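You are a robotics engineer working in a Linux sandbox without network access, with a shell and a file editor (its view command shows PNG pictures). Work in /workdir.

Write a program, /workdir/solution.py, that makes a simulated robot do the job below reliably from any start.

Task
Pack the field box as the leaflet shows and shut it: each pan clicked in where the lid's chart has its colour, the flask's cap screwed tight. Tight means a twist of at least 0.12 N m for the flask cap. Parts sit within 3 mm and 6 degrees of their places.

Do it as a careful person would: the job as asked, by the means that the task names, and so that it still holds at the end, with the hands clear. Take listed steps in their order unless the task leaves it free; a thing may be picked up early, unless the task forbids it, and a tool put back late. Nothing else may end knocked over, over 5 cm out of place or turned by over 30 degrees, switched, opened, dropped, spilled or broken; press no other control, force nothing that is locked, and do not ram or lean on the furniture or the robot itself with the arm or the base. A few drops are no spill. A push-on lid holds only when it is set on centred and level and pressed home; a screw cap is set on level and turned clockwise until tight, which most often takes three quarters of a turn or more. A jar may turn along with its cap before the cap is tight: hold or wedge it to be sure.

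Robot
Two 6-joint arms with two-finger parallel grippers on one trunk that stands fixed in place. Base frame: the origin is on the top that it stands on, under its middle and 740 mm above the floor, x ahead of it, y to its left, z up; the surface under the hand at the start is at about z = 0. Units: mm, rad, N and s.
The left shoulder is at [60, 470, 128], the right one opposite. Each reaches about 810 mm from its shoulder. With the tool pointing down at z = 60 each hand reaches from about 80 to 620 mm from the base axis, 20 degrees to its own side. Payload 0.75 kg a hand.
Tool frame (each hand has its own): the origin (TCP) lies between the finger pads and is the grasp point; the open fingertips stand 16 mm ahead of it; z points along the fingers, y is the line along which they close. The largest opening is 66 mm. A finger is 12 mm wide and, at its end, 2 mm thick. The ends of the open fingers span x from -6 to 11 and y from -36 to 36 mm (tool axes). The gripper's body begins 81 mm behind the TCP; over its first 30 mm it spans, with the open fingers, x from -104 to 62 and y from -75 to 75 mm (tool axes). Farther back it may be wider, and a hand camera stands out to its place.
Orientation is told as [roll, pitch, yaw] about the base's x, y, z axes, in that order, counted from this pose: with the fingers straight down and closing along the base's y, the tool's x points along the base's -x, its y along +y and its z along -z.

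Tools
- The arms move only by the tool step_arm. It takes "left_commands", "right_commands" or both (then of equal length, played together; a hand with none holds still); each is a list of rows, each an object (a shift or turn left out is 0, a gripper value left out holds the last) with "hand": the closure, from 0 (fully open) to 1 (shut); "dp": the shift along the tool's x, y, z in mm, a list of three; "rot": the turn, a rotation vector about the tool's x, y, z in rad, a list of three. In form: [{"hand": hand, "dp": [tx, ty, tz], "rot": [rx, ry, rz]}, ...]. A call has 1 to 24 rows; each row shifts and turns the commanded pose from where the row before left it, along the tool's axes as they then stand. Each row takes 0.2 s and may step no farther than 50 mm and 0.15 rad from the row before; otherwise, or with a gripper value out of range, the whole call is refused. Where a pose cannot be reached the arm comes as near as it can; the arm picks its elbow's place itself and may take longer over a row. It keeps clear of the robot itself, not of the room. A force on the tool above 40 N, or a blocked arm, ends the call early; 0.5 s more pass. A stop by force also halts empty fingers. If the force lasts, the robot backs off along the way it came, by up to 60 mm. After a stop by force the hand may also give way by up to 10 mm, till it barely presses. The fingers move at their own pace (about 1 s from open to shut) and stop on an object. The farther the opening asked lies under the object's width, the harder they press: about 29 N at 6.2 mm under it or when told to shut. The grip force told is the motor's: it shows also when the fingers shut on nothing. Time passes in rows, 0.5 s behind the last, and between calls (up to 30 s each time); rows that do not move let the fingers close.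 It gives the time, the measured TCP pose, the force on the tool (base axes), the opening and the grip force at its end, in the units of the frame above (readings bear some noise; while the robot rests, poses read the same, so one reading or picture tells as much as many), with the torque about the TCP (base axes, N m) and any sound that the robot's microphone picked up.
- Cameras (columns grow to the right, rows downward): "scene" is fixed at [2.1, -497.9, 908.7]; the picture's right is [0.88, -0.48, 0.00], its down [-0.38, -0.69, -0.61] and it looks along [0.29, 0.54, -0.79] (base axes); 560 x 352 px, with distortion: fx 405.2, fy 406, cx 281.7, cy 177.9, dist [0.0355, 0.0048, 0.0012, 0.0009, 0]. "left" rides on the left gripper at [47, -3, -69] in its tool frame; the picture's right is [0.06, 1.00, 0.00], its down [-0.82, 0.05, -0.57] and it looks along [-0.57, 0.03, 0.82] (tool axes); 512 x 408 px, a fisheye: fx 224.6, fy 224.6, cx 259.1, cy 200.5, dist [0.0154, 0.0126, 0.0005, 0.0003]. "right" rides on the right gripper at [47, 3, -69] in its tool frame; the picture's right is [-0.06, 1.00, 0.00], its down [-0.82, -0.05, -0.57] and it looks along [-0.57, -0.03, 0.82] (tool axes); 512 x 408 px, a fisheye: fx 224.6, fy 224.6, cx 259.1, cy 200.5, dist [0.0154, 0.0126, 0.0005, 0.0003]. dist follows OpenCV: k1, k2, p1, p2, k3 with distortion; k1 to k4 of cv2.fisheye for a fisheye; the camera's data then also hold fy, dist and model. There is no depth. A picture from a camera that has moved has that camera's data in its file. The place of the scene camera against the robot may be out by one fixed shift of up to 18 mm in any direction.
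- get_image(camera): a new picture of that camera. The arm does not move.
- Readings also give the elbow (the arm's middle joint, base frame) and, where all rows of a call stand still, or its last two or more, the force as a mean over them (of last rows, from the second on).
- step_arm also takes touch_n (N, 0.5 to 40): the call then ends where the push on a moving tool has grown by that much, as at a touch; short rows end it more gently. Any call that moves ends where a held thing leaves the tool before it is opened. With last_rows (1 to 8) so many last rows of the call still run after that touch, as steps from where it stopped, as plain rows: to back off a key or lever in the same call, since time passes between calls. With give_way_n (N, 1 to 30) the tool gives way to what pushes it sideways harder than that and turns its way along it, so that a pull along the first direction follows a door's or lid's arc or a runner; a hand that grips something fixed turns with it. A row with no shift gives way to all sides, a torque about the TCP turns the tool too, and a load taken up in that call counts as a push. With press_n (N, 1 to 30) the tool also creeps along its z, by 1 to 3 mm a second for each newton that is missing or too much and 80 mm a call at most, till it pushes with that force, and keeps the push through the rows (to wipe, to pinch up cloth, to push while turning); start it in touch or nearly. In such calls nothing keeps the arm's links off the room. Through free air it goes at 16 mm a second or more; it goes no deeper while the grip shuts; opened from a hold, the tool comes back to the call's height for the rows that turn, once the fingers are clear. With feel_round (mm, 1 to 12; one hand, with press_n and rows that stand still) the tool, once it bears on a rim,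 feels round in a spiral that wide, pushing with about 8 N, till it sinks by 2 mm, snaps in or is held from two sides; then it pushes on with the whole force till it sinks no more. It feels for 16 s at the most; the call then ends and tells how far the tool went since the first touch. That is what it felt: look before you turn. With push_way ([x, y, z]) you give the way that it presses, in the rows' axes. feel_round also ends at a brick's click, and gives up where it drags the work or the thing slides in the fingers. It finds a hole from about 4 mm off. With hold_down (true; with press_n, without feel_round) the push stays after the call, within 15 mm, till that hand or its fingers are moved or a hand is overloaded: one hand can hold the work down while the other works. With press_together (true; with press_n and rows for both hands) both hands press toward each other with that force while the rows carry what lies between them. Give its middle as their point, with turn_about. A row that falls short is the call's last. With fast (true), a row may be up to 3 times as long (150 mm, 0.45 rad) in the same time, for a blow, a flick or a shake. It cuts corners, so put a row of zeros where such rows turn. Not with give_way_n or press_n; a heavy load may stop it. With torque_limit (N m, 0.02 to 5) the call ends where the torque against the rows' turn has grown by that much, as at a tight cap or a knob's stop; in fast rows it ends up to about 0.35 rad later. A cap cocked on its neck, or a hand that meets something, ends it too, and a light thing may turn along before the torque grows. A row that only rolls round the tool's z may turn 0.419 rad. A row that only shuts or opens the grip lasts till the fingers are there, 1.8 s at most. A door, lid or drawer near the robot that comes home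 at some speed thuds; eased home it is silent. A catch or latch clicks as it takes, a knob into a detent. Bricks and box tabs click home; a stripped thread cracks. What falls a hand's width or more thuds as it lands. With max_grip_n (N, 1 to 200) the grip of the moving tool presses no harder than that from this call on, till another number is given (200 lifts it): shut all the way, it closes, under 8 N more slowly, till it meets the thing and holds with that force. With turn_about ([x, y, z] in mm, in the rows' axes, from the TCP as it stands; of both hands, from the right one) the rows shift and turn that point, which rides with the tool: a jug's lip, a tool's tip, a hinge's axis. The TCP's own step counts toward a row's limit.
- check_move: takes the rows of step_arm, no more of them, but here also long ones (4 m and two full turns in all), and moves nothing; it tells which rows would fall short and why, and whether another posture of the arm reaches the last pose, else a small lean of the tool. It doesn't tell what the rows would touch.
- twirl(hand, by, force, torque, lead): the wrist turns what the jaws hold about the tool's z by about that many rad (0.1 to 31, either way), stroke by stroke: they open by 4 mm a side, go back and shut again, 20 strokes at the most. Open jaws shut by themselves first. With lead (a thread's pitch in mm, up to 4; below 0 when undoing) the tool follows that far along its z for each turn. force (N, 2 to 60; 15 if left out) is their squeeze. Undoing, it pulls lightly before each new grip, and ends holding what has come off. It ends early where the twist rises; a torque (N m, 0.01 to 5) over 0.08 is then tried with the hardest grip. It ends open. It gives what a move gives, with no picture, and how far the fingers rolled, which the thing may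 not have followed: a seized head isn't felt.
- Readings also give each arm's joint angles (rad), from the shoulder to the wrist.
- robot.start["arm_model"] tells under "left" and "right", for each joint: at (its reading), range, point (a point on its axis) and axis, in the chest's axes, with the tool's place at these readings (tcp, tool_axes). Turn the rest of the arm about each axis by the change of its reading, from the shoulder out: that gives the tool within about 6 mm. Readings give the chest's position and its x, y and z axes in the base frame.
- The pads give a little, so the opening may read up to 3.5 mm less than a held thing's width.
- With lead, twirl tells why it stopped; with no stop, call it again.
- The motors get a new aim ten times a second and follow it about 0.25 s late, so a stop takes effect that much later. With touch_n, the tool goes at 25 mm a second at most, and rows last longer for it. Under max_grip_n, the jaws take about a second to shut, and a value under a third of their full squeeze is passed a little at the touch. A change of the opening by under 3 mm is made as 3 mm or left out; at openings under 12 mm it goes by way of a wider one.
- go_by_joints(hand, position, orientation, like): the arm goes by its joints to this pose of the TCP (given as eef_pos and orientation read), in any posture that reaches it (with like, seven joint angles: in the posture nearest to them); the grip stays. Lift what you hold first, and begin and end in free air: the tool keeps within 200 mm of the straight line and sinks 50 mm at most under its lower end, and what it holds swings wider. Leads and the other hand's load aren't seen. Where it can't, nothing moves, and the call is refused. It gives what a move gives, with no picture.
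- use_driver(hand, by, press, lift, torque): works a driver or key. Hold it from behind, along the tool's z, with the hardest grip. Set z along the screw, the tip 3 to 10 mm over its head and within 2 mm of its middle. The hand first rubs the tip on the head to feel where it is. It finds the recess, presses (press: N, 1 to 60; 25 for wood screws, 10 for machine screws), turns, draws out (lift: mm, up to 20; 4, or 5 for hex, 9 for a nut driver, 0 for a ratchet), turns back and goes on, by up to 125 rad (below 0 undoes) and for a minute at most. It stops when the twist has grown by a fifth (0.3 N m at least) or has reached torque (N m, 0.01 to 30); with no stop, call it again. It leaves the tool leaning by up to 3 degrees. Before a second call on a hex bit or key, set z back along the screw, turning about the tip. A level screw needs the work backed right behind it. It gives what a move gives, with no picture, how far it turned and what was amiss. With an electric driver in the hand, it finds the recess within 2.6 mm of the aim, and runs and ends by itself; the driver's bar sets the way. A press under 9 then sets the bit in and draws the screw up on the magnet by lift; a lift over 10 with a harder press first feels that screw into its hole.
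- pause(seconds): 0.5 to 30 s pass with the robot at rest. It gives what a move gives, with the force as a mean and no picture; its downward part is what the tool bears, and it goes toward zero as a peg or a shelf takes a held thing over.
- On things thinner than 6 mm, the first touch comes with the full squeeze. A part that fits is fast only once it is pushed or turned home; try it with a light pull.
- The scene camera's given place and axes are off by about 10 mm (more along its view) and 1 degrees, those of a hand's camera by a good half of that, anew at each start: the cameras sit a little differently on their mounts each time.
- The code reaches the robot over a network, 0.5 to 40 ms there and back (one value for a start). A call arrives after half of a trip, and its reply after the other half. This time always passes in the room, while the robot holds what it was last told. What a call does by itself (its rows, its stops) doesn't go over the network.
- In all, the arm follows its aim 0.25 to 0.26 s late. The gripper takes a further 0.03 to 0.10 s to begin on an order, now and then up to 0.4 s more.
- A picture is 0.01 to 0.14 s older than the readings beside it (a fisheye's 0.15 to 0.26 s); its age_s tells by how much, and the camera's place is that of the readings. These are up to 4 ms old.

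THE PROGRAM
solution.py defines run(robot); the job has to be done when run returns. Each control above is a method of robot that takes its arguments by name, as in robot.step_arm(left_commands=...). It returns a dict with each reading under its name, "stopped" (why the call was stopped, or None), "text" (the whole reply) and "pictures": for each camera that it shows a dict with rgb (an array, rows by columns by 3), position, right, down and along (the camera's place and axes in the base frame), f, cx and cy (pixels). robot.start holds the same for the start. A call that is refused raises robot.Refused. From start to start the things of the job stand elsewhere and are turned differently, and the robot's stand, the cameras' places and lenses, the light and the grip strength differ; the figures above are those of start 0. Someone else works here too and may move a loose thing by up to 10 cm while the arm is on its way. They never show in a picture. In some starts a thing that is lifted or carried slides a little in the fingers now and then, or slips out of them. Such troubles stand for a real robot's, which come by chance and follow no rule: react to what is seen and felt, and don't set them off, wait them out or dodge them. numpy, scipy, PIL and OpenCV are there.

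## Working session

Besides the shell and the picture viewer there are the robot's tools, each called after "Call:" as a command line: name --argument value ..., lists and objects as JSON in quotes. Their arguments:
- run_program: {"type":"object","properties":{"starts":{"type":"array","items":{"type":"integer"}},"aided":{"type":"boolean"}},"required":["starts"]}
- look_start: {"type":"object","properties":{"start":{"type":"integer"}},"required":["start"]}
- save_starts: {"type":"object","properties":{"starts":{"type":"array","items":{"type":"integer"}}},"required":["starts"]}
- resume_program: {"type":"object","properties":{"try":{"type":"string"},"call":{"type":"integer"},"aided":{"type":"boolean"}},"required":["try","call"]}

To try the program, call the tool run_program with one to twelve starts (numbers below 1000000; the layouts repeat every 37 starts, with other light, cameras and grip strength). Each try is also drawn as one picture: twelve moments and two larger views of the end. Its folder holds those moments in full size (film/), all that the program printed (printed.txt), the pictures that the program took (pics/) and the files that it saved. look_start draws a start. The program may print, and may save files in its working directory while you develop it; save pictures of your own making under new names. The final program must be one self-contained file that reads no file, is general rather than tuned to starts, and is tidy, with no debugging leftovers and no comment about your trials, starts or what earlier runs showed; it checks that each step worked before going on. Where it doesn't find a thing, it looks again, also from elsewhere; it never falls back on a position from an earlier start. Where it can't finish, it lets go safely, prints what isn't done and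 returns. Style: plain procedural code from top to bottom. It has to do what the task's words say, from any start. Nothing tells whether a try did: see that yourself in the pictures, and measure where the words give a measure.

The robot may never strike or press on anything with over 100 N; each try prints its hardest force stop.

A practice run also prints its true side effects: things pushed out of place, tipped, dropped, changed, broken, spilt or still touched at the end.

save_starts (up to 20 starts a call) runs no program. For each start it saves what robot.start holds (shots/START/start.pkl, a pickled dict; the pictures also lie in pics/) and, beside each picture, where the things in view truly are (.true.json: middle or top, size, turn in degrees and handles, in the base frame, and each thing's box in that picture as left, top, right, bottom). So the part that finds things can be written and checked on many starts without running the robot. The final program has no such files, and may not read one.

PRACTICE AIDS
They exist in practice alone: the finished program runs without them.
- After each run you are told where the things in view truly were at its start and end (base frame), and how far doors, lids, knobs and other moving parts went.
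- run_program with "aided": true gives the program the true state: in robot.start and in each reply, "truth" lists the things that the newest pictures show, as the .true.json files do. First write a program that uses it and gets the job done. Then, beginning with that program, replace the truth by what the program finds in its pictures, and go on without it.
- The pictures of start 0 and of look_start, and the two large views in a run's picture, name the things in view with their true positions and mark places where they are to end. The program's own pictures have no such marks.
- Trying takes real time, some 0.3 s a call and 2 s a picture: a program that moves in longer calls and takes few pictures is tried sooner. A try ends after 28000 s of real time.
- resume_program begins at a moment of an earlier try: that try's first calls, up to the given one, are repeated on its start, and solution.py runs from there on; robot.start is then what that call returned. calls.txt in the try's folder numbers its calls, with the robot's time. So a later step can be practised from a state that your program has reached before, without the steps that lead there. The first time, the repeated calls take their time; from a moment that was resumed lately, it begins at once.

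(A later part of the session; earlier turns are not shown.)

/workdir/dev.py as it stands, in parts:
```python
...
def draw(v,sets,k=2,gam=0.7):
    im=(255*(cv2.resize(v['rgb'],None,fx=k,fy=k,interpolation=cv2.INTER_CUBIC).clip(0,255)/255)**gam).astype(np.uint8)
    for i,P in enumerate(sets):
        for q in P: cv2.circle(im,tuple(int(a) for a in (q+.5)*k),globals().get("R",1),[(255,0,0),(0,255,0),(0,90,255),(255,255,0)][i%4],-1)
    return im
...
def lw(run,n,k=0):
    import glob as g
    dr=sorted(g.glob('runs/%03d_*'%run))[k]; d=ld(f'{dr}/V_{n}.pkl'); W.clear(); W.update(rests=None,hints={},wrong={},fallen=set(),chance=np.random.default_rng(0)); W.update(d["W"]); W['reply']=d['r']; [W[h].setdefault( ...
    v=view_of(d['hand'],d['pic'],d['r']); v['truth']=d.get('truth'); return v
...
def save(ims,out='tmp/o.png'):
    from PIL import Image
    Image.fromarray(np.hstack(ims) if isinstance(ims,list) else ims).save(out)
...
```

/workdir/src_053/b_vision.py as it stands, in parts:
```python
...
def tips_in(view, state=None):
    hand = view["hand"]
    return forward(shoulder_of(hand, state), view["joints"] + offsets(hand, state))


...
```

```bash
cd /workdir; cat src/c_plan.py src/d_motion.py
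```

```text
# ---------------------------------------------------------------- planning

OPEN_WIDTH, PAD_MIDDLE, REACH, RELAY_COST = 66.0, 3.5, 599.0, 7.0
EXITS = np.vstack([[0, 0, 35], ring(0, 0, 30, 30, 8)[:, :3], ring(0, 0, 20, 55, 8)[:, :3]])


def shell(x0, x1, y0, y1, z0, z1, spacing=14):
    points = grid(x0, x1, y0, y1, z0, z1, spacing)
    return points[(np.isclose(points, [x0, y0, z0]) | np.isclose(points, [x1, y1, z1])).any(1)]


# The fingers' rail, the two cameras, the motor and the wrist.
HAND_BODY = np.vstack([shell(-20, 20, -76, 76, -113, -88), grid(-20, 20, -76, 76, -88, -88, 8),
                       shell(38, 62, -16, 16, -108, -80), shell(-116, -58, -21, 21, -155, -108),
                       shell(-58, 25, -30, 30, -150, -113, 20), shell(-35, 35, -35, 35, -240, -150, 24)])
# Heights and radii of the zone round an arm's base that the robot does not send the hand into.
KEEP_OUT = ([0, 35, 70, 110], [77, 115, 117, 75])


@functools.lru_cache(maxsize=64)
def hand_points(opening, fine=False):
    """Points on the fingers and the gripper's body, in the frame of the fingertips. No pin fits between fine ones."""
    points = [HAND_BODY]
    for h in [*(range(0, 45, 3) if fine else (0, 3, 7, 12, 18, 25, 33, 42)), 52, 63, 75]:
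        k, spacing = min(h, 63), 4 if fine and h < 45 else 5 + h / 4
        rim = grid(-1 - 0.4 * k, 9.5 + 0.35 * k, opening / 2 + 0.09 * k, opening / 2 + 2 + 0.43 * k, -h, -h, spacing)
        points += [rim, rim * [1, -1, 1]]
    return np.vstack(points)


def obstacles(skip=()):
    """All that an arm has to keep clear of, but for the things named."""
    solids, box = furniture(), box_pose()
    if W["lid"] is not None:
        solids += [(name, T, half + 3) for name, T, half in lid_solids()]
        solids += [solid("floor", box, -133, 133, -73, 73, 0, 7)]
        solids += [solid("box", box, *block) for block in (
            (-133, 133, -73, -70, 0, 13), (-133, 133, 70, 78, 0, 15), (-133, -130, -73, 73, 0, 13),
            (130, 133, -73, 73, 0, 13), (25, 31, 11.5, 17.5, 0, 31), (-123.5, -117.5, 11.5, 17.5, 0, 31),
            (25, 28, -61, -44, 0, 17), (-119, -116, -61, -44, 0, 17),
            (-20.5, -14.5, -61.5, -43.5, 0, 16), (-76.5, -70.5, -61.5, -43.5, 0, 16))]
    for name in [*W["loose"], *W["boxed"]]:
        solids += part_solids(name, place_of(name))
    return [s for s in solids if s[0] not in skip]


def distances(cloud, solids):
    """How near each point is to a solid, up to 40 mm."""
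    least = np.full(len(cloud), 40.0)
    low, high = cloud.min(0), cloud.max(0)
    for _, T, half in solids:
        extent = abs(T[:3, :3]) @ half + 40
        if (T[:3, 3] + extent > low).all() and (T[:3, 3] - extent < high).all():
            outside = abs((cloud - T[:3, 3]) @ T[:3, :3]) - half
            least = np.minimum(least, norm(np.maximum(outside, 0), axis=1) + np.minimum(outside.max(1), 0))
    return least


def room_at_base(hand, q, points):
    """How far points of the hand, where the robot reckons them to be, are outside that zone."""
    cloud = apply(forward(SHOULDER[hand], q - offsets(hand)), points)
    radii = norm((cloud - SHOULDER[hand])[:, :2], axis=1)
    return (radii - np.interp(cloud[:, 2], *KEEP_OUT)).min() - W[hand]["shy"]


def clearances(hand, angles, points, solids):
    """For each set of joint angles, how near the points on the hand and the forearm come to a solid."""
    rooms = []
    for q in angles:
        elbow, wrist, T = arm_points(shoulder_of(hand), q)
        cloud = np.vstack([apply(T, points), np.linspace(elbow, wrist, 12) - [0, 0, 28]])
        low = cloud[:, 2] < T[2, 3] + 45
        rooms.append(min(room_at_base(hand, q, points),
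                         *(distances(half, solids).min() for half in (cloud[low], cloud[~low]) if len(half))))
    return np.array(rooms)


def stretch(hand, T):
    return norm(apply(T, [0, 0, -WRIST_TO_TCP - TCP_TO_TIP]) - shoulder_of(hand))


def within_limits(hand, q):
    return np.clip(q, JOINT_LOW + offsets(hand), JOINT_HIGH + offsets(hand))


def within_reach(hand, T):
    q = joints_for(hand, T)
    return stretch(hand, T) < REACH and (q == within_limits(hand, q)).all()


def part_points(name):
    x, y, z = np.array(PARTS[name]["size"]) / [2, 2, 1]
    return shell(-x, x, -y, y, 0, z, 11)


def rise_of(name):
    """How far the hand goes straight up from a part's place before it may go sideways."""
    part = PARTS[name]
    return max(part["entry"] + 8, part["size"][2] - part["hold"] + 5)


def way_out(hand, start, points, solids, room=6):
    """How awkward it is to get from a tight pose to a roomy one, and that pose."""
    best = (np.inf, None)
    for shift in EXITS:
        way = [shifted(start, share * shift) for share in (0.3, 0.65, 1)]
        if within_reach(hand, way[-1]):
            rooms = clearances(hand, [joints_for(hand, P) for P in way], points, solids)
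            lack = max(0, *([min(room, 6), 10, 18] - rooms))
            if rooms.min() > min(0, room):
                best = min(best, (lack ** 2 / 30 + norm(shift[:2]) / 200, way[-1]), key=first)
            if lack == 0:
                break
    return best


def way_in(hand, name, T, G, opening, solids):
    """How awkward it is to come down to a part at T with the grip G, and the roomy pose to come from.

    A wall between the fingers, which they might pinch with the part, counts heavily.
    """
    poses = [raised(T @ G, share * rise_of(name)) for share in (0.05, 0.5, 1)]
    if not all(within_reach(hand, P) for P in poses):
        return np.inf, None
    room = clearances(hand, [joints_for(hand, P) for P in poses], hand_points(opening, True), solids).min()
    if room < -2.5:
        return np.inf, None
    points = np.vstack([hand_points(opening), apply(inv(G), part_points(name))])
    cost, gate = way_out(hand, poses[-1], points, solids, room)
    swept = apply(T @ G, grid(PAD_MIDDLE, PAD_MIDDLE, -opening / 2, opening / 2, 2, 2, 2))
    pinch = max(0, 1 - distances(swept, [s for s in solids if s[0] in ("tray", "box")]).min())
    cost += max(0, 6 - room) ** 2 / 8 + 6 * max(0, 0.5 - room) + 15 * pinch
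    return cost + (max(0, stretch(hand, poses[0]) - 560) / 22) ** 2, gate


@functools.lru_cache(maxsize=None)
def grips_of(name):
    """The ways to hold a part, the plainest first.

    G is the pose of the fingertips in the part's frame and `across` the part's width between them.
    They come down at `start` to a width of `span`; where that is askew, the part turns as they close.
    """
    part, grips = PARTS[name], []
    for (axis, place, across, cost, skew), lean, roll, lift in itertools.product(
            [(*grip, 0) for grip in part["grips"]] + part.get("askew", []),
            np.radians([0, 10, -10, 20, -20, 30, -30, 37, -37]), np.radians([0, 15, -15]), (0, 3)):
        if roll and (across > 20 or abs(lean) > 0.4) or (roll or lift) and (skew or name == "brush"):
            continue
        height = part["hold"] + lift + 4 * abs(np.sin(lean)) + abs(np.sin(roll)) * (across / 2 - 2)
        cost += (lean / 0.25) ** 2 + (roll / 0.15) ** 2 + lift * (2 if name == "tube" else 1)
        span = min(OPEN_WIDTH - 9, round(across / np.cos(skew) + 20 * abs(np.tan(skew))))
        for yaw in np.arange(0, 2 * PI, PI / 6 if name == "cap" else PI) + (1 - axis) * PI / 2:
            G, start = (pose(rot_z(yaw + more) @ DOWN @ rot_x(roll) @ rot_y(lean), (place, 0, height))
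                        @ pose(t=(-PAD_MIDDLE, 0, 0)) for more in (0, skew))
            grips.append({"cost": cost, "G": G, "across": across, "start": start, "span": span})
    return sorted(grips, key=lambda grip: grip["cost"])


def seats_of(name):
    """The poses in the box's frame in which a part is rightly packed."""
    turns = PARTS[name]["turns"]
    return [W["seats"][name] @ flat(0, 0, 2 * PI * k / turns) for k in range(turns)]


def round_part(name):
    """The obstacles to taking or putting a part: all but itself and what it lies on."""
    under = {"brush": ["rests"], "cap": ["flask"] if "flask" in W["boxed"] else []}
    return obstacles([name, "table", "floor"] + under.get(name, []))


def wrist_cost(hand, a, b):
    return 0.15 * abs(joints_for(hand, a)[5] - joints_for(hand, b)[5])


def best_seat(hand, name, G, across, start, solids):
    """The cost and the seat of the best way to pack a part that is held with the grip G."""
    return min(((way_in(hand, name, box_pose() @ seat, G, across + 5, solids)[0]
                 + wrist_cost(hand, start, box_pose() @ seat @ G), seat) for seat in seats_of(name)), key=first)


def free_spots(name):
    """Poses in which a part can be laid down in the open, those between the arms first."""
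    solids, points = obstacles((name, "table")), part_points(name)
    spots = sorted(grid(90, 450, -390, 390, spacing=30),
                   key=lambda p: max(norm(p[:2] - SHOULDER[hand][:2]) for hand in HANDS) + max(0, 160 - p[0]))
    for spot in spots:
        for yaw in np.arange(0, 2 * PI / min(2, PARTS[name]["turns"]), PI / 4):
            T = flat(*spot[:2], yaw, support(spot))
            if distances(apply(T, points), solids).min() > 14:
                yield T


def plan_move(name):
    """The hand to take a part with, the number of its grip, and the spot to lay it down on for a better grip.

    The spot is None if the part can go straight to its seat.
    """
    def at_spot(cost, hand, index):
        return cost + way_in(hand, name, spot, grips[index]["G"], grips[index]["across"] + 9, solids)[0], hand, index

    T, solids, grips = place_of(name), round_part(name), grips_of(name)
    takes, puts, best = [], [], (np.inf,)
    for hand, (index, grip) in itertools.product(HANDS, enumerate(grips)):
        if grip["cost"] < best[0]:
            take, put = way_in(hand, name, T, grip["start"], grip["span"] + 9, solids)[0], np.inf
            take += W["failed"].get((name, hand, index), 0)
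            if grip["cost"] < 7:
                put = best_seat(hand, name, grip["G"], grip["across"], T @ grip["G"], solids)[0]
            takes.append((grip["cost"] + take, hand, index))
            puts.append((grip["cost"] + put, hand, index))
            best = min(best, (grip["cost"] + take + put, hand, index, None), key=first)
    takes, puts = (sorted(way for way in ways if way[0] < np.inf)[:6] for ways in (takes, puts))
    direct = best  #dev
    for spot in itertools.islice(free_spots(name), 160 if takes and puts else 0):
        if best[0] < takes[0][0] + puts[0][0] + RELAY_COST + 1.5:
            break
        lay, lift = (min(at_spot(*way) for way in ways) for ways in (takes, puts))
        best = min(best, (lay[0] + lift[0] + RELAY_COST, *lay[1:], spot), key=first)
    note("plan", name, best[0], direct[0], best[1:3], to_vector(grips[best[2]]["start"]) if best[0] < np.inf else None, best[-1] if best[-1] is None or best[0] == np.inf else best[-1][:3, 3])  #dev
    if best[0] == np.inf:
        mark_missing(name, T[:3, 3])
        raise Trouble("no arm can take the %s to its place" % name)
    return best[1:]


def between(hand, a, b, stride):
    """Joint angles evenly spaced from a to b, with the hand's places about `stride` apart."""
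    way = max(norm(pose_at(hand, a)[:3, 3] - pose_at(hand, b)[:3, 3]), abs(b - a)[[0, 3, 4, 5]].max() * 320,
              abs(b - a)[[1, 2]].max() * 150)
    return list(np.linspace(a, b, int(way / stride) + 2)[1:])


def at_height(hand, q, height):
    """The joint angles with the fingertips raised to a height, drawn in if that is out of reach."""
    T = pose_at(hand, q)
    T = raised(T, max(0, height - T[2, 3]))
    inward = unit((shoulder_of(hand) - T[:3, 3]) * [1, 1, 0])
    while stretch(hand, T) > REACH - 4:
        T = shifted(T, 3 * inward)
    raised_angles = joints_for(hand, T)
    raised_angles[5] = q[5] + wrap(raised_angles[5] - q[5])
    return within_limits(hand, raised_angles)


def find_path(hand, start, goal, points, solids):
    """Joint angles that lead from start to goal clear of the solids, as low as they can, or None.

    Plain routes are tried first. If none is clear, the best of them is bent out of the way.
    """
    def path_of(stops, stride):
        return [q for a, b in zip(stops, stops[1:]) if abs(a - b).max() > 1e-3
                for q in between(hand, a, b, stride) + [b]]

    def lacks_on(stops):
        path = path_of(stops, 20) or [goal]
        places = np.array([pose_at(hand, q)[:3, 3] for q in path])
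        wanted = np.min([room + 0.08 * norm(places - pose_at(hand, q)[:3, 3], axis=1) - 1.5
                         for q, room in zip((start, goal), ends)], 0)
        return np.maximum(0, np.minimum(20, wanted) - clearances(hand, path, points, solids))

    def routes():
        for height in (55, 80, 120, 165, 200, 240):
            a, b = at_height(hand, start, height), at_height(hand, goal, height)
            for middle in ((a + b) / 2, np.r_[b[:5], a[5]], np.r_[a[:5], b[5]]):
                yield [start, a, middle, b, goal]
        for _ in range(200):
            bends = W["chance"].normal(size=(3, 6)) * [0.1, 0.1, 0.15, 0.1, 0.15, 0.4]
            bends *= (W["chance"].random((3, 1)) < 0.6) * min(1, 0.3 + lacks.max() / 20)
            yield [start, *within_limits(hand, best[1:4] + bends), goal]

    ends = np.minimum(20, clearances(hand, [start, goal], points, solids))
    if not lacks_on([start, goal]).any():
        return path_of([start, goal], 40)
    best, lacks = None, np.full(1, np.inf)
    for count, stops in enumerate(routes()):
        other = lacks_on(stops)
        if norm(other, 4) + 0.02 * len(other) < norm(lacks, 4) + 0.02 * len(lacks):
            best, lacks = stops, other
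        if lacks.max() < max(0.3, 0.04 * count - 0.6):
            break
    note("path", count, lacks.max(), ends)  #dev
    return path_of(best, 40) if lacks.max() < 12 else None


# ------------------------------------------------------------------ moving

# About how far each soft joint trails its command, and how far it yields to a torque of 1 N m.
PLAY = np.array([3.5, 11, 8, 3, 3, 1.5]) * 1e-3
YIELD = np.array([13, 2.1, 2.4, 25, 15, 25]) * 1e-3
MOST_SAG, SHOULDER_SAG = 0.07, 0.019


def opening_of(hand):
    return W["reply"][hand + "_width"]


def force_on(hand):
    return np.array(W["reply"].get(hand + "_mean force") or W["reply"][hand + "_wrist_force"])


def holding(hand, q):
    """Where the joints have to be aimed to stay at these angles under the arm's weight."""
    return q + W[hand]["sag"] - [0, SHOULDER_SAG * np.sin(q[1] + CRANK), 0, 0, 0, 0]


def step(hand, rows, **options):
    """Plays rows on one hand, notes the sounds, and returns why the call stopped early, if it did."""
    try:
        W["reply"] = W["robot"].step_arm(**{hand + "_commands": rows}, **options)
    except W["robot"].Refused as refusal:
        raise Trouble("a move of the %s arm was refused: %s" % (hand, refusal))
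    told = W["reply"]["text"].splitlines()
    W["sounds"] += [line for line in told if line.startswith("heard")]
    stopped = W["reply"]["stopped"] or next((line for line in told if "short by" in line), None)
    heard = [line for line in told if line.startswith("heard")]  #dev
    if heard or stopped: note("step", heard, stopped)  #dev
    if stopped:
        W[hand]["aim"] = forward(SHOULDER[hand], holding(hand, read_joints(hand, W["reply"])))
        W[hand]["shy"] = min(6, W[hand]["shy"] + ("robot's body" in stopped))
    return stopped


def check_hold(hand):
    held = W[hand]["held"]
    if held and ("left the tool" in (W["reply"]["stopped"] or "") or opening_of(hand) < W[hand]["across"] / 2):
        W[hand]["held"] = None
        W["fallen"].add(held[0])
        mark_missing(held[0], tips(hand)[:3, 3])
        raise Trouble("the %s slipped out of the fingers" % held[0])


def aimed_joints(hand):
    return backward(SHOULDER[hand], W[hand]["aim"]) + offsets(hand)


def command(hand, angles, stride=45, rest=1, **options):
    """Aims the joints at a list of angles in turn. Returns why the arm stopped early, if it did."""
    moves, aim = [], W[hand]["aim"]
    for q in angles:
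        here, aim = aim, forward(SHOULDER[hand], q - offsets(hand))
        move = to_vector(TIP @ inv(here) @ aim @ inv(TIP))
        count = int(max(norm(move[:3]) / stride, norm(move[3:]) / 0.145)) + 1
        moves += [np.r_[turned(move[3:] * i / count).T @ move[:3], move[3:]] / count for i in range(count)]
    moves += [np.zeros(6)] * rest
    for batch in (moves[k:k + 24] for k in range(0, len(moves), 24)):
        stopped = step(hand, [{"dp": move[:3].tolist(), "rot": move[3:].tolist()} for move in batch], **options)
        if not stopped:
            W[hand]["aim"] = functools.reduce(np.matmul, map(from_vector, batch), W[hand]["aim"] @ inv(TIP)) @ TIP
        check_hold(hand)
        if stopped:
            return stopped
    return None


def move_through(hand, angles, learn=(0.4, 0.25), **options):
    """Takes the joints through a list of angles, with the lead that their sag and their play need.

    Both are learnt anew, by these shares, from where the joints come to rest.
    """
    sag, play, start = W[hand]["sag"], W[hand]["play"], joints(hand)
    ways = np.clip(wrap(np.diff([start, *angles], axis=0)) / 0.001, -1, 1)
    for k in range(1, len(ways)):
        ways[k] = np.where(ways[k] == 0, ways[k - 1], ways[k])
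    stopped = command(hand, [holding(hand, q) for q in angles] + ways * play, **options)
    if learn and not stopped:
        lack, went = wrap(angles[-1] - joints(hand)), wrap(joints(hand) - start)
        lack = np.where((abs(went) > 0.002) | (abs(lack) > 0.002), lack, 0)
        W[hand]["sag"] = np.clip(sag + learn[0] * lack, -MOST_SAG, MOST_SAG)
        W[hand]["play"] = np.clip(play + learn[1] * lack * ways[-1], 0.6 * PLAY, 1.7 * PLAY)
    return stopped


def move_to(hand, goal, **options):
    """Takes the fingertips straight to a pose nearby."""
    here = tips(hand)
    shift, turn = goal[:3, 3] - here[:3, 3], turn_of(goal[:3, :3] @ here[:3, :3].T)
    shares = np.linspace(0, 1, int(max(norm(shift) / 25, norm(turn) / 0.14)) + 2)[1:]
    return move_through(hand, [joints_for(hand, pose(turned(s * turn) @ here[:3, :3], here[:3, 3] + s * shift))
                               for s in shares], **options)


def miss_of(T, goal, point):
    return np.r_[apply(T, point) - apply(goal, point), turn_of(T[:3, :3] @ goal[:3, :3].T)]


def slopes_at(hand, point):
    """How a point of the hand shifts, and the hand turns, with each joint."""
    q = joints(hand)
    return np.stack([miss_of(pose_at(hand, q + d), tips(hand), point) / 1e-5 for d in np.eye(6) * 1e-5], 1)


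def nudge(hand, goal, point=(0, 0, 0), **options):
    """A small step that brings a point of the hand to its place at the goal pose.

    It is made with the joints that have least play, as long as the hand hardly tilts by that.
    """
    scales = np.array([0.2, 0.2, 0.8, 0.015, 0.015, 0.008])
    miss, slopes = miss_of(tips(hand), goal, point) / scales, slopes_at(hand, point) / scales[:, None]
    for used in ([3, 4, 5], [0, 3, 4, 5], [1, 3, 4, 5], [0, 1, 3, 4, 5]):
        change = np.zeros(6)
        change[used] = np.linalg.lstsq(slopes[:, used], -miss, rcond=None)[0]
        if abs(miss + slopes @ change).max() < 0.8 and abs(change).max() < 0.03:
            return move_through(hand, [joints(hand) + change], **options)
    return move_to(hand, goal, **options)


def settle(hand, goal, tolerance, point=(0, 0, 0), tries=6, headroom=1.0, dip=np.inf):
    """Nudges the hand until the point is within a sideways tolerance of its goal, or a little above it.

    A point that has sunk by more than `dip` is not drawn up again. A hand that meets something stays there.
    """
    learnt = {key: W[hand][key] for key in ("sag", "play")}
    for left in range(tries, -1, -1):
        if force_on(hand)[2] > 12:
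            note("  settle met something", force_on(hand))  #dev
            W[hand].update(learnt)
            return relax(hand)
        miss = miss_of(tips(hand), goal, point)
        note("  settle", miss * [1, 1, 1, 57.3, 57.3, 57.3], W[hand]["sag"][:3] * 1e3, W[hand]["play"][:3] * 1e3)  #dev
        there = (norm(miss[:2]) < tolerance and abs(miss[2] - headroom) < max(1, tolerance) + headroom
                 and norm(miss[3:]) < 0.012 + 0.01 * tolerance)
        if there or miss[2] < -dip or not left or nudge(hand, goal, point):
            return


def bear(hand, force, point, stance):
    """Moves the aim so that a point of the hand, which rests on something, pushes down that much more.

    The joints that would twist the hand are steered back to the angles of `stance`.
    """
    torques = -slopes_at(hand, point)[2] * force / 1000
    drift = (joints(hand) - stance) * [1, 0, 0, 1, 0, 1]
    return command(hand, [aimed_joints(hand) + YIELD * torques - 0.8 * drift], stride=4, rest=2)


def lower(hand, goal, point=(0, 0, 0), limit=5.0):
    """Goes down to a pose until the hand is there or rests on something. Returns how far above it ends."""
    learnt, idle = {key: W[hand][key] for key in ("sag", "play")}, force_on(hand)[2]
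    for _ in range(12):
        height = miss_of(tips(hand), goal, point)[2]
        if height < 0.3 or force_on(hand)[2] - idle > limit:
            break
        stopped = nudge(hand, raised(goal, max(-0.7, height - 5)), point, rest=2)
        note("  lower", miss_of(tips(hand), goal, point) * DEG, force_on(hand))  #dev
        if stopped:
            break
    W[hand].update(learnt)
    return miss_of(tips(hand), goal, point)[2]


def relax(hand):
    """Takes the push off the hand where it stands."""
    middle, play = holding(hand, joints(hand)), 0.6 * W[hand]["play"]
    command(hand, [np.clip(aimed_joints(hand), middle - play, middle + play)])


def carried_points(hand):
    points, held = hand_points(opening_of(hand)), W[hand]["held"]
    if held:
        points = np.vstack([points, apply(held[1], part_points(held[0]))])
    return points


def back_off(hand, rise, solids):
    """Goes straight up, and then to where there is room."""
    above, points = raised(tips(hand), rise), carried_points(hand)
    gate = way_out(hand, above, points, solids, clearances(hand, [joints(hand)], points, solids)[0] - 1)[1]
    move_to(hand, above, rest=int(gate is None), learn=0)
    if gate is not None:
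        move_to(hand, gate)


def path_to(hand, goal):
    return find_path(hand, joints(hand), joints_for(hand, goal), carried_points(hand), obstacles())


def true_up(hand):
    """The aim is only reckoned, and drifts. Sets it right by the learnt sag and by where the free arm stands."""
    middle = holding(hand, joints(hand))
    aimed = middle + np.clip(wrap(aimed_joints(hand) - middle), -2 * PLAY, 2 * PLAY) - W[hand]["sag"]
    W[hand].update(aim=forward(SHOULDER[hand], aimed - offsets(hand)), sag=np.zeros(6))


def follow(hand, path):
    """Takes the arm along a path, and checks that it has arrived."""
    if path:
        true_up(hand)
        stopped = move_through(hand, path, learn=(0.8, 0))
        true_up(hand)
        if stopped or norm((tips(hand) - pose_at(hand, path[-1]))[:3, 3]) > 25:
            raise Trouble("the %s arm did not get where it should" % hand)


def travel(hand, goal, short=0):
    """Takes the fingertips to a pose through free air, or stops so far short of it."""
    path = path_to(hand, goal)
    if path is None:
        raise Trouble("there is no free way for the %s arm" % hand)
    while path and norm((pose_at(hand, path[-1]) - goal)[:3, 3]) < short:
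        path.pop()
    follow(hand, path)


def set_fingers(hand, opening, **options):
    step(hand, [{"hand": float(np.clip(1 - opening / OPEN_WIDTH, 0, 1))}], **options)
```

```bash
cd /workdir; cat src/g_close.py src/h_job.py
```

```text
# ---------------------------------------------------- the cap and the lid

TWIST, TURN_STEP, ROUND_CAP = 0.18, np.radians(10), 53


def cap_grip(yaw, lean):
    """The pose of the fingertips in the cap's frame."""
    height = PARTS["cap"]["hold"] + 4 * abs(np.sin(lean))
    return pose(rot_z(yaw) @ DOWN @ rot_y(lean), (0, 0, height)) @ pose(t=(-PAD_MIDDLE, 0, 0))


def plan_strokes():
    """The hand, its lean and its yaws for the longest clockwise stroke on the cap that is clear of the lid."""
    def free(yaw):
        P = cap @ cap_grip(yaw, lean)
        return (within_reach(hand, raised(P, 15))
                and clearances(hand, [joints_for(hand, P)], hand_points(ROUND_CAP), solids)[0] > 2)

    cap, solids, best = place_of("cap"), round_part("cap"), (np.inf,)
    for lean, hand in itertools.product(np.radians([0, 10, -10, 20, -20, 30, -30]), HANDS):
        for is_free, yaws in itertools.groupby(np.arange(3 * PI, 0, -TURN_STEP), free):
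            yaws = list(yaws)
            yaws = yaws[max(0, len(yaws) - 16) // 2:][:16]
            cost = 60 / len(yaws) + (lean / 0.25) ** 2
            if is_free and len(yaws) > 3 and cost < best[0]:
                cost += np.mean([way_in(hand, "cap", cap, cap_grip(yaw, lean), ROUND_CAP, solids)[0]
                                 for yaw in (yaws[0], yaws[len(yaws) // 2])])
                best = min(best, (cost, hand, lean, yaws), key=first)
    note("strokes", best[:3], np.degrees(best[3]) if best[0] < np.inf else None)  #dev
    if best[0] == np.inf:
        raise Trouble("no arm can turn the cap")
    return best[1:]


def see_cap(hand):
    """The cap's pose on the flask as this arm sees it, turned as it is noted."""
    view, before = look(hand), W["state"][18:]
    box = find_box(view)
    if box is None or box_shift(before) > 15:
        raise Trouble("the box was lost from sight")
    cap = box @ W["boxed"]["cap"]
    T, share = fit_part(view, "cap", cap, [1.5, 1.5, 0.7, 0.01, 0.01, 0.001], (3, 2, 1))
    note("cap", share, to_vector(inv(cap) @ T) * DEG, W["state"][18:], truth("flask"))  #dev
    if share < 0.4:
        raise Trouble("the cap cannot be made out on the flask")
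    W["boxed"]["cap"] = shifted(W["boxed"]["cap"], (inv(box) @ T - W["boxed"]["cap"])[:3, 3] * [1, 1, 0])
    return box @ W["boxed"]["cap"]


def turn_cap(hand, lean, yaws, twists):
    """One clockwise stroke with a light push. Notes the twists felt, and returns whether the cap is tight."""
    grip = cap_grip(yaws[0], lean)
    cap, yaw = tips(hand) @ inv(grip), yaws[0]
    cap = flat(*cap[:2, 3], yaw_of(cap), cap[2, 3])
    while yaw > yaws[-1] + 0.01:
        idle = np.clip(np.median(twists[:12]), 0, 0.15) if len(twists) > 5 else 0.05
        turn = TURN_STEP if not twists or twists[-1] < idle + 0.07 else TURN_STEP / 2
        yaw -= turn
        sunk = PITCH * (yaws[0] - yaw) / (2 * PI)
        goal = raised(cap, -0.6 - sunk) @ cap_grip(yaw, lean)
        above = miss_of(tips(hand), goal, (4, 0, 0))[2] > 1.5 and force_on(hand)[2] < 5
        if move_to(hand, goal, learn=(0.4 * above, 0), rest=2):
            raise Trouble("the hand was stopped while it turned the cap")
        twists.append(W["reply"][hand + "_torque"][2])
        W["boxed"]["cap"][2, 3] = max(FLOOR + CAP_DOWN, W["boxed"]["cap"][2, 3] - PITCH * turn / (2 * PI))
        note("  turn", len(twists), np.degrees(yaw), twists[-1], force_on(hand), miss_of(tips(hand), cap @ cap_grip(yaw, lean), (4, 0, 0)) * DEG)  #dev
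        if len(twists) > 1 and twists[-1] > idle + TWIST and twists[-2] > idle + TWIST / 3:
            return True
    return False


def screw_cap():
    """Screws the cap down, stroke by stroke, until the twist shows that it is tight."""
    hand, lean, yaws = plan_strokes()
    grip, twists = cap_grip(yaws[0], lean), []
    call_on(hand)
    set_fingers(hand, ROUND_CAP, max_grip_n=200)
    gate = way_in(hand, "cap", place_of("cap"), grip, ROUND_CAP, round_part("cap"))[1]
    travel(hand, gate)
    settle(hand, raised(see_cap(hand) @ grip, rise_of("cap")), 1.5)
    while len(twists) < 130:
        cap = see_cap(hand)
        settle(hand, cap @ grip, 1.0, inv(grip)[:3, 3], 3, 0)
        set_fingers(hand, 0)
        note("closed", opening_of(hand))  #dev
        if abs(opening_of(hand) - 35) > 3:
            raise Trouble("the fingers did not close on the cap as they should")
        tight = turn_cap(hand, lean, yaws, twists)
        relax(hand)
        set_fingers(hand, ROUND_CAP)
        if tight:
            W["boxed"]["cap"][2, 3], W["tight"] = FLOOR + CAP_DOWN, True
            back_off(hand, rise_of("cap"), round_part("cap"))
            see_cap(hand)  #dev
            return True
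        back = np.linspace(yaws[-1], yaws[0], len(yaws) * (3 if lean else 1))[1:]
        move_through(hand, [joints_for(hand, cap @ cap_grip(yaw, lean)) for yaw in back])
    raise Trouble("the cap does not get tight")


def on_lid(angle, u, yaw, lean, gap=2.0):
    """The pose of the shut fingertips on the outside of the lid, near its front edge."""
    point = apply(lid_pose(angle), [u, -130, LID_DEPTH + gap])
    return pose(rot_z(W["state"][20] + yaw) @ DOWN @ rot_y(lean), point) @ pose(t=(-4, 0, 0))


def plan_push():
    """The hand and its place and turn on the lid with which it can follow the lid all the way round."""
    solids, best = obstacles(["lid", "table"]), (np.inf,)
    angles = np.radians([128, 108, 85, 60, 30, 0])
    for lean, u, hand, yaw in itertools.product(np.radians([0, 15, -15, 30, -30]), (0, 35, -35, 70, -70, 105, -105),
                                                HANDS, np.arange(8) * PI / 4):
        cost = (u / 50) ** 2 + (lean / 0.3) ** 2 + abs(np.sin(yaw))
        if cost < best[0]:
            poses = [on_lid(angle, u, yaw, lean) for angle in angles]
            if all(within_reach(hand, P) for P in poses + [raised(poses[0], 50)]):
                path = [joints_for(hand, P) for P in poses]
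                room = min(*clearances(hand, path, hand_points(0), solids),
                           *clearances(hand, path[:1], hand_points(0), lid_solids()) + 8)
                cost += max(0, 25 - room) ** 2 / 60 + (max(0, stretch(hand, poses[0]) - 560) / 22) ** 2
                if room > 5 and abs(np.diff(path, axis=0)).max() < 1:
                    best = min(best, (cost, hand, (u, yaw, lean)), key=first)
    note("push", best)  #dev
    if best[0] == np.inf:
        raise Trouble("no arm can get behind the lid")
    return best[1:]


def push_lid():
    """Pushes the lid over from behind and follows it down. Returns the hand and its pose on the shut lid."""
    view_box(plan_push()[0], 0, -20)
    hand, touch = plan_push()
    call_on(hand)
    set_fingers(hand, 0, max_grip_n=200)
    travel(hand, raised(on_lid(np.radians(128), *touch), 50))
    move_to(hand, on_lid(np.radians(128), *touch))
    move_through(hand, [joints_for(hand, on_lid(angle, *touch)) for angle in np.radians(np.arange(124, 7, -4))])
    return hand, on_lid(0, *touch, gap=0)


def shut_lid():
    """Shuts the lid and presses it home. Its height and its catch's click tell that it is shut."""
    since = len(W["sounds"])
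    hand, top = push_lid()
    lower(hand, raised(top, -6), (4, 0, 0))
    if abs(miss_of(tips(hand), top, (4, 0, 0))[2]) < 5:
        press_home(hand, (4, 0, 0), 12 if snapped(since) else 38)
    height = miss_of(tips(hand), top, (4, 0, 0))[2]
    note("lid", height, W["sounds"][since:])  #dev
    move_to(hand, raised(tips(hand), 50), learn=0)
    if height < -5 and not snapped(since):
        raise Trouble("the lid was missed")
    W["lid"] = 0.0 if snapped(since) else np.radians(3)
    return True


# ----------------------------------------------------------------- the job

def regroup():
    """After a trouble: takes the hands out of tight places, and lays down what they hold."""
    for hand in HANDS:
        held = W[hand]["held"]
        if not held and opening_of(hand) > 5:
            set_fingers(hand, opening_of(hand) + 8 * (W["reply"][hand + "_gripper_force"] > 3))
        if tips(hand)[2, 3] < 40:
            back_off(hand, 15, obstacles(["table", "floor"]))
        if held:
            lay_down(hand, itertools.islice(free_spots(held[0]), 400))
    return True


def attempt(what, action, tries):
    """Repeats an action until it has worked, and sorts things out after each trouble."""
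    troubled = False
    for _ in range(tries):
        try:
            if troubled:
                regroup()
                troubled = False
            if action():
                return
        except Trouble as trouble:
            print("%s: %s" % (what, trouble))
            note("TROUBLE", what, trouble)  #dev
            troubled = True
    raise Defeat


def move_part(name):
    """Takes a part one step nearer to its seat. Returns whether it sits there."""
    if place_of(name) is None:
        attempt(name, lambda: search_for(name), 3)
    hand, index, spot = plan_move(name)
    try:
        if not grasp(hand, name, grips_of(name)[index]):
            return False
        if spot is not None:
            lay_down(hand, itertools.chain([spot], itertools.islice(free_spots(name), 160)))
            return False
        return put_in(hand)
    except Trouble:
        W["failed"][name, hand, index] = W["failed"].get((name, hand, index), 0) + 1.5
        raise


def begin(robot):
    W.clear()
    W.update(robot=robot, reply=robot.start, state=np.zeros(21),
             spread=np.diag(np.r_[ARM_SPREAD, ARM_SPREAD, 1, 1, 1] ** 2), lid=None, tight=False, trays=[], rests=None,
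             seats={name: part["seat"] for name, part in PARTS.items()},
             boxed={}, loose={}, hints={}, wrong={}, fallen=set(), failed={}, sounds=[],
             chance=np.random.default_rng(0))
    for hand in HANDS:
        W[hand] = {"aim": read_pose(hand, robot.start), "sag": np.zeros(6), "play": PLAY, "shy": 0,
                   "held": None, "across": 0}


def pack(name):
    """Puts a part into its place, unless it is there."""
    if name not in W["boxed"]:
        attempt(name, lambda: move_part(name), 14)


def look_closely(name):
    """Checks a packed part from a hand that stands ready to take it."""
    seat = W["boxed"].pop(name)
    W["loose"][name] = box_pose() @ seat
    hand, index, _ = plan_move(name)
    go_over(hand, name, grips_of(name)[index])
    del W["loose"][name]
    W["boxed"][name] = seat
    check_seat(name, *see_box(hand, seat), 3.0)


def look_over():
    """Checks that the parts which merely lie in their places are still there, from close by if in doubt."""
    hand = nearest_hand(apply(box_pose(), [60, 0, 0])[:2])
    set_fingers(hand, OPEN_WIDTH)
    view, box = view_box(hand, 40, -30)
    lying = [name for name in W["boxed"] if name not in PANS + ["cap"]]
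    for name in [name for name in lying if not sits(name, view, box, 3.5)]:
        look_closely(name)
    return True


def pack_box():
    """The leaflet's steps, in their order."""
    attempt("looking round", survey, 3)
    names = W["chart"] + ["flask", "cap", "sponge", "tube", "brush", "eraser", "insert"]
    for name in names:
        note("=====", name)  #dev
        if name == "cap":
            W["seats"]["cap"] = raised(W["boxed"]["flask"], CAP_ON)
        pack(name)
        if name == "cap":
            attempt(name, screw_cap, 3)
    note("=====", "lid")  #dev
    attempt("box", look_over, 3)
    for name in names:
        pack(name)
    attempt("lid", shut_lid, 3)


def run(robot):
    begin(robot)
    try:
        pack_box()
    except Defeat:
        with contextlib.suppress(Defeat):
            attempt("letting go", regroup, 3)
    for hand in HANDS:
        with contextlib.suppress(Trouble):
            park(hand)
    undone = ["packing the " + name for name in PARTS if name not in W["boxed"]]
    if not W["tight"]:
        undone.append("screwing the cap tight")
    if W["lid"] != 0:
        undone.append("shutting the lid")
    print("Not done: " + ", ".join(undone) if undone else "The box is packed and shut.")
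```

```bash
cd /workdir; cat > tmp/v42.py <<'E'
exec(open('dev.py').read())
ims=[]
for n in range(15,24):
    v=lw(54,n,1)
    t=[x for x in (v['truth'] or []) if 'lemon' in x['name']]
    print(n,v['hand'],tips_in(v)[:3,3],t)
    ims.append(draw(v,[],1))
save(np.vstack([np.hstack(ims[i:i+3]) for i in (0,3,6)]))
E
python3 tmp/v42.py
```

```text
15 left [198.93 298.38  54.53] [{'name': 'lemon pan', 'centre': [195.0, 295.0, 11.0], 'size': [22.0, 32.0, 13.0], 'yaw': 127.0, 'tilt': 0, 'foot_top_z': [4.0, 17.0]}]
16 left [160.89  74.8  199.35] [{'name': 'lemon pan', 'centre': [162.0, 80.0, 200.0], 'size': [22.0, 32.0, 13.0], 'yaw': -12.0, 'tilt': 1, 'foot_top_z': [193.0, 206.0]}]
17 left [165.92  69.22 207.66] [{'name': 'lemon pan', 'centre': [182.0, 95.0, 19.0], 'size': [22.0, 32.0, 13.0], 'yaw': 80.0, 'tilt': 90, 'foot_top_z': [8.0, 30.0]}]
18 left [166.35  70.83 207.65] [{'name': 'lemon pan', 'centre': [182.0, 95.0, 19.0], 'size': [22.0, 32.0, 13.0], 'yaw': 80.0, 'tilt': 90, 'foot_top_z': [8.0, 30.0]}]
19 left [190.11  21.08 214.65] [{'name': 'lemon pan', 'centre': [182.0, 95.0, 19.0], 'size': [22.0, 32.0, 13.0], 'yaw': 80.0, 'tilt': 90, 'foot_top_z': [8.0, 30.0]}]
20 left [189.85  19.75 211.56] [{'name': 'lemon pan', 'centre': [182.0, 95.0, 19.0], 'size': [22.0, 32.0, 13.0], 'yaw': 80.0, 'tilt': 90, 'foot_top_z': [8.0, 30.0]}]
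21 left [190.62 148.77 206.66] [{'name': 'lemon pan', 'centre': [182.0, 95.0, 19.0], 'size': [22.0, 32.0, 13.0], 'yaw': 80.0, 'tilt': 90, 'foot_top_z': [8.0, 30.0]}]
22 left [189.49 150.47 207.86] [{'name': 'lemon pan', 'centre': [182.0, 95.0, 19.0], 'size': [22.0, 32.0, 13.0], 'yaw': 80.0, 'tilt': 90, 'foot_top_z': [8.0, 30.0]}]
23 right [ 190.02 -129.71  208.03] [{'name': 'lemon pan', 'centre': [182.0, 95.0, 19.0], 'size': [22.0, 32.0, 13.0], 'yaw': 80.0, 'tilt': 90, 'foot_top_z': [8.0, 30.0]}]
```

View /workdir/tmp/o.png

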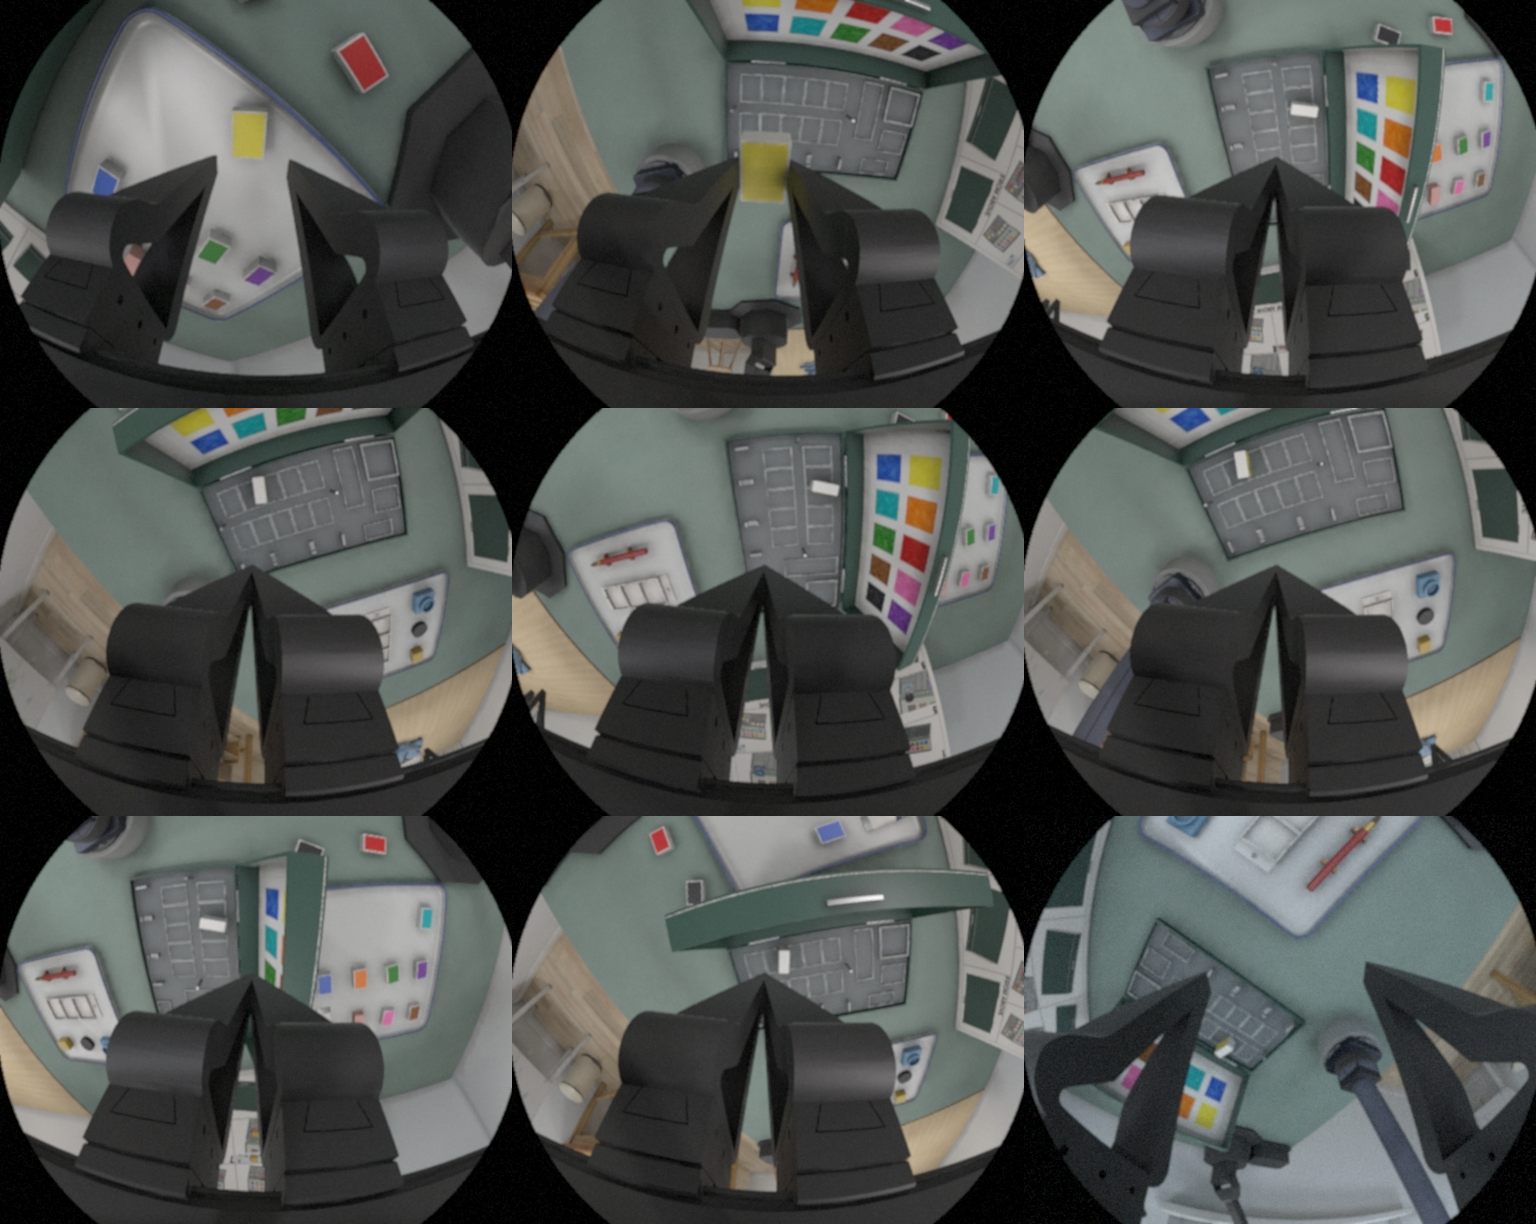

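```bash
cd /workdir; grep -l "" runs/0[3-5]*/printed.txt | wc -l; grep -i "slip\|not found\|made out" runs/*/printed.txt | cut -c1-170; grep -c "thud" runs/*/calls.txt 2>/dev/null | grep -v ":0" | head; cat mk.sh fin.sh devlog.py res.py; ls tmp | head -100
```

```text
61
runs/032_start0/printed.txt:cap: the cap cannot be made out on the flask
runs/032_start0/printed.txt:cap: the cap cannot be made out on the flask
runs/032_start0/printed.txt:cap: the cap cannot be made out on the flask
runs/032_start0/printed.txt:lid: the box was not found
runs/032_start0/printed.txt:lid: the box was not found
runs/033_start4/printed.txt:vermilion pan: the vermilion pan was not found
runs/033_start4/printed.txt:vermilion pan: the vermilion pan was not found
runs/033_start4/printed.txt:vermilion pan: the vermilion pan was not found
runs/033_start4/printed.txt:vermilion pan: the vermilion pan was not found
runs/033_start4/printed.txt:vermilion pan: the vermilion pan was not found
runs/036_start28/printed.txt:cap: the cap cannot be made out on the flask
runs/036_start28/printed.txt:tube: the tube slipped out of the fingers
runs/037_start11/printed.txt:tube: the tube slipped out of the fingers
runs/040_start2/printed.txt:cap: the cap was not found
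runs/040_start2/printed.txt:cap: the cap was not found
runs/040_start2/printed.txt:cap: the cap was not found
runs/040_start2/printed.txt:cap: the cap was not found
runs/040_start2/printed.txt:flask: the flask was not found
runs/040_start2/printed.txt:flask: the flask was not found
runs/040_start2/printed.txt:flask: the flask was not found
runs/040_start2/printed.txt:flask: the flask was not found
runs/040_start2/printed.txt:flask: the flask was not found
runs/040_start2/printed.txt:flask: the flask was not found
runs/040_start2/printed.txt:flask: the flask was not found
runs/040_start2/printed.txt:flask: the flask was not found
runs/040_start2/printed.txt:flask: the flask was not found
runs/040_start4/printed.txt:cap: the cap was not found
runs/040_start4/printed.txt:cap: the cap was not found
runs/040_start4/printed.txt:cap: the cap was not found
runs/040_start4/printed.txt:cap: the cap was not found
runs/040_start4/printed.txt:cap: the cap was not found
runs/040_start4/printed.txt:cap: the cap was not found
runs/040_start4/printed.txt:cap: the cap was not found
runs/040_start4/printed.txt:cap: the cap was not found
runs/040_start4/printed.txt:flask: the flask was not found
runs/040_start4/printed.txt:flask: the flask was not found
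runs/040_start4/printed.txt:flask: the flask was not found
runs/040_start4/printed.txt:flask: the flask was not found
runs/040_start4/printed.txt:flask: the flask was not found
runs/040_start4/printed.txt:flask: the flask was not found
runs/040_start4/printed.txt:flask: the flask was not found
runs/040_start4/printed.txt:flask: the flask was not found
runs/040_start4/printed.txt:flask: the flask was not found
runs/045_start10/printed.txt:insert: the insert slipped out of the fingers
runs/045_start18/printed.txt:lemon pan: the lemon pan slipped out of the fingers
runs/045_start18/printed.txt:lemon pan: the lemon pan was not found
runs/045_start18/printed.txt:lemon pan: the lemon pan was not found
runs/045_start18/printed.txt:lemon pan: the lemon pan was not found
runs/045_start18/printed.txt:lemon pan: the lemon pan was not found
runs/045_start18/printed.txt:lemon pan: the lemon pan was not found
runs/045_start18/printed.txt:lemon pan: the lemon pan was not found
runs/045_start18/printed.txt:lemon pan: the lemon pan was not found
runs/045_start18/printed.txt:tangerine pan: the tangerine pan was not found
runs/045_start18/printed.txt:tangerine pan: the tangerine pan was not found
runs/045_start18/printed.txt:azure pan: the azure pan was not found
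runs/045_start18/printed.txt:leaf green pan: the leaf green pan was not found
runs/045_start18/printed.txt:earth brown pan: the earth brown pan was not found
runs/045_start18/printed.txt:tube: the tube was not found
runs/045_start18/printed.txt:eraser: the eraser was not found
runs/045_start18/printed.txt:eraser: the eraser was not found
runs/045_start18/printed.txt:eraser: the eraser was not found
runs/045_start18/printed.txt:eraser: the eraser was not found
runs/045_start18/printed.txt:eraser: the eraser was not found
runs/045_start18/printed.txt:eraser: the eraser was not found
runs/045_start18/printed.txt:eraser: the eraser was not found
runs/045_start18/printed.txt:eraser: the eraser was not found
runs/045_start18/printed.txt:eraser: the eraser was not found
runs/049_start38/printed.txt:tube: the tube slipped out of the fingers
runs/049_start70/printed.txt:insert: the insert slipped out of the fingers
runs/052_start42/printed.txt:black pan: the black pan was not found
runs/054_start42/printed.txt:lemon pan: the lemon pan slipped out of the fingers
runs/054_start42/printed.txt:lemon pan: the lemon pan was not found
runs/054_start42/printed.txt:lemon pan: the lemon pan was not found
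runs/054_start42/printed.txt:lemon pan: the lemon pan was not found
cat src/[a-h]_*.py devlog.py "$@" > solution.py
# final build: no dev lines, no devlog
cat src/[a-h]_*.py | grep -v '#dev$' > solution.py


import pickle, time
LOG = open('log.txt', 'w')
np.set_printoptions(precision=2, suppress=True, linewidth=220)
def note(*a):
    print('%6.1f' % W['reply']['time'], *[('%.2f' % x if isinstance(x, float) else x) for x in a], file=LOG, flush=True)
def dump(name):
    pickle.dump({k: v for k, v in W.items() if k != 'robot'}, open(name + '.pkl', 'wb'))
_look = look
def look(hand):
    r = W["robot"].get_image(camera=hand); p = r["pictures"][hand]
    v = view_of(hand, p, W["reply"]); n = W['n'] = W.get('n', -1) + 1
    v['truth'] = W['truth'] = r.get('truth')
    keep = {k: x for k, x in W.items() if k not in ('robot', 'reply', 'views')}
    pickle.dump({'pic': p, 'r': {k: x for k, x in W['reply'].items() if k != 'pictures'}, 'truth': r.get('truth'), 'hand': hand, 'W': keep}, open('V_%d.pkl' % n, 'wb'))
    note('look', n, hand, tips(hand)[:3, 3])
    return v
def truth(name):
    for t in W.get('truth') or []:
        if name in t['name']:
            b = [x for x in W['truth'] if x['name'] == 'field box']
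            c = apply(inv(flat(*b[0]['centre'][:2], np.radians(b[0]['yaw']))), t['centre']) if b else None
            return t['centre'], t['yaw'], t['tilt'], t['foot_top_z'], c
DEG = [1, 1, 1, 57.3, 57.3, 57.3]
_command = command
MOT = open('motion.pkl', 'wb')
def command(hand, angles, **o):
    import sys
    f = sys._getframe(1); who = []
    while f and len(who) < 5: who.append(f.f_code.co_name); f = f.f_back
    rec = dict(hand=hand, q0=read_joints(hand, W['reply']), a0=backward(SHOULDER[hand], W[hand]['aim']), aims=np.array(angles) - offsets(hand), t0=W['reply']['time'], sag=W[hand]['sag'], play=W[hand]['play'], who=who, o=o, held=W[hand]['held'] and W[hand]['held'][0])
    try:
        return _command(hand, angles, **o)
    finally:
        rec.update(q1=read_joints(hand, W['reply']), t1=W['reply']['time'], force=force_on(hand), torque=W['reply'][hand + '_torque'], stopped=W['reply']['stopped'])
        pickle.dump(rec, MOT); MOT.flush()
def tilt_of(T): return np.arccos(np.clip(abs(T[2, 2]), 0, 1))
# usage: python3 res.py RUN VIEW  -> writes state.py (W as saved with that view) and prints the call number
import sys,glob,pickle,base64,zlib
run,n=int(sys.argv[1]),int(sys.argv[2])
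dr=sorted(glob.glob('runs/%03d_*'%run))[int(sys.argv[3]) if len(sys.argv)>3 else 0]; d=pickle.load(open(f'{dr}/V_{n}.pkl','rb'))
w={k:v for k,v in d['W'].items() if k!='truth'}
open('state.py','w').write("\nimport base64, zlib\ndef restore(robot):\n    W.update(pickle.loads(zlib.decompress(base64.b64decode(%r))))\n    W.update(robot=robot, reply=robot.start)\n    for h in HANDS: W[h].setdefault(\"shy\", 0)\n"%base64.b64encode(zlib.compress(pickle.dumps(w))))
calls=[l.split() for l in open(dr+'/calls.txt')]
t=d['r']['time']
c=[l for l in calls if l[-1]=='step_arm' or l[-1] in('go_by_joints','pause','twirl')]
c=[l for l in c if abs(float(l[1])-t)<0.051]
print(dr, 'call', c[-1][0] if c else None, 'time', t)
D.txt
E.txt
G.txt
a.png
a.py
a.txt
b.png
b.py
b.txt
ba.pkl
ba.py
bias.py
bk.py
bk2.py
bk3.py
bk4.py
bkres_A.pkl
bkres_B.pkl
bkres_D.pkl
bkres_E.pkl
bkres_G.pkl
bkset.pkl
br.py
br2.py
br3.py
bridx.pkl
c_motion_old.py
c_plan_old.py
capz.py
chart.pkl
chart.py
chk.py
cont.py
cp.py
d.py
d06.txt
d10.txt
det.py
det2.py
det_after.txt
det_before.txt
doubt.py
drift.py
drift2.py
e.py
ends.py
exp20.py
fing.py
fing2.py
fr.py
fr2.py
fuse.py
ins.py
kc.py
lag.npy
lag.py
last.py
leaf.py
m1.py
m2.py
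mkb.py
mkviews.py
mo.py
mount.py
nb.py
o.png
o1.png
o2.png
ofalse.png
old
omiss.png
ortho.py
ov.py
p0.txt
p1.txt
pc0.txt
pc1.txt
pc_new.txt
pc_new2.txt
pc_old.txt
pin.py
pr.py
pr2.py
r1.png
r1.py
r2.png
reach.py
rp.py
s1.txt
s2.py
s2.txt
s3.py
s4.py
s5.py
sagD.pkl
sagfit.py
sagfit2.py
seq.py
shape.py
sheet0.png
```

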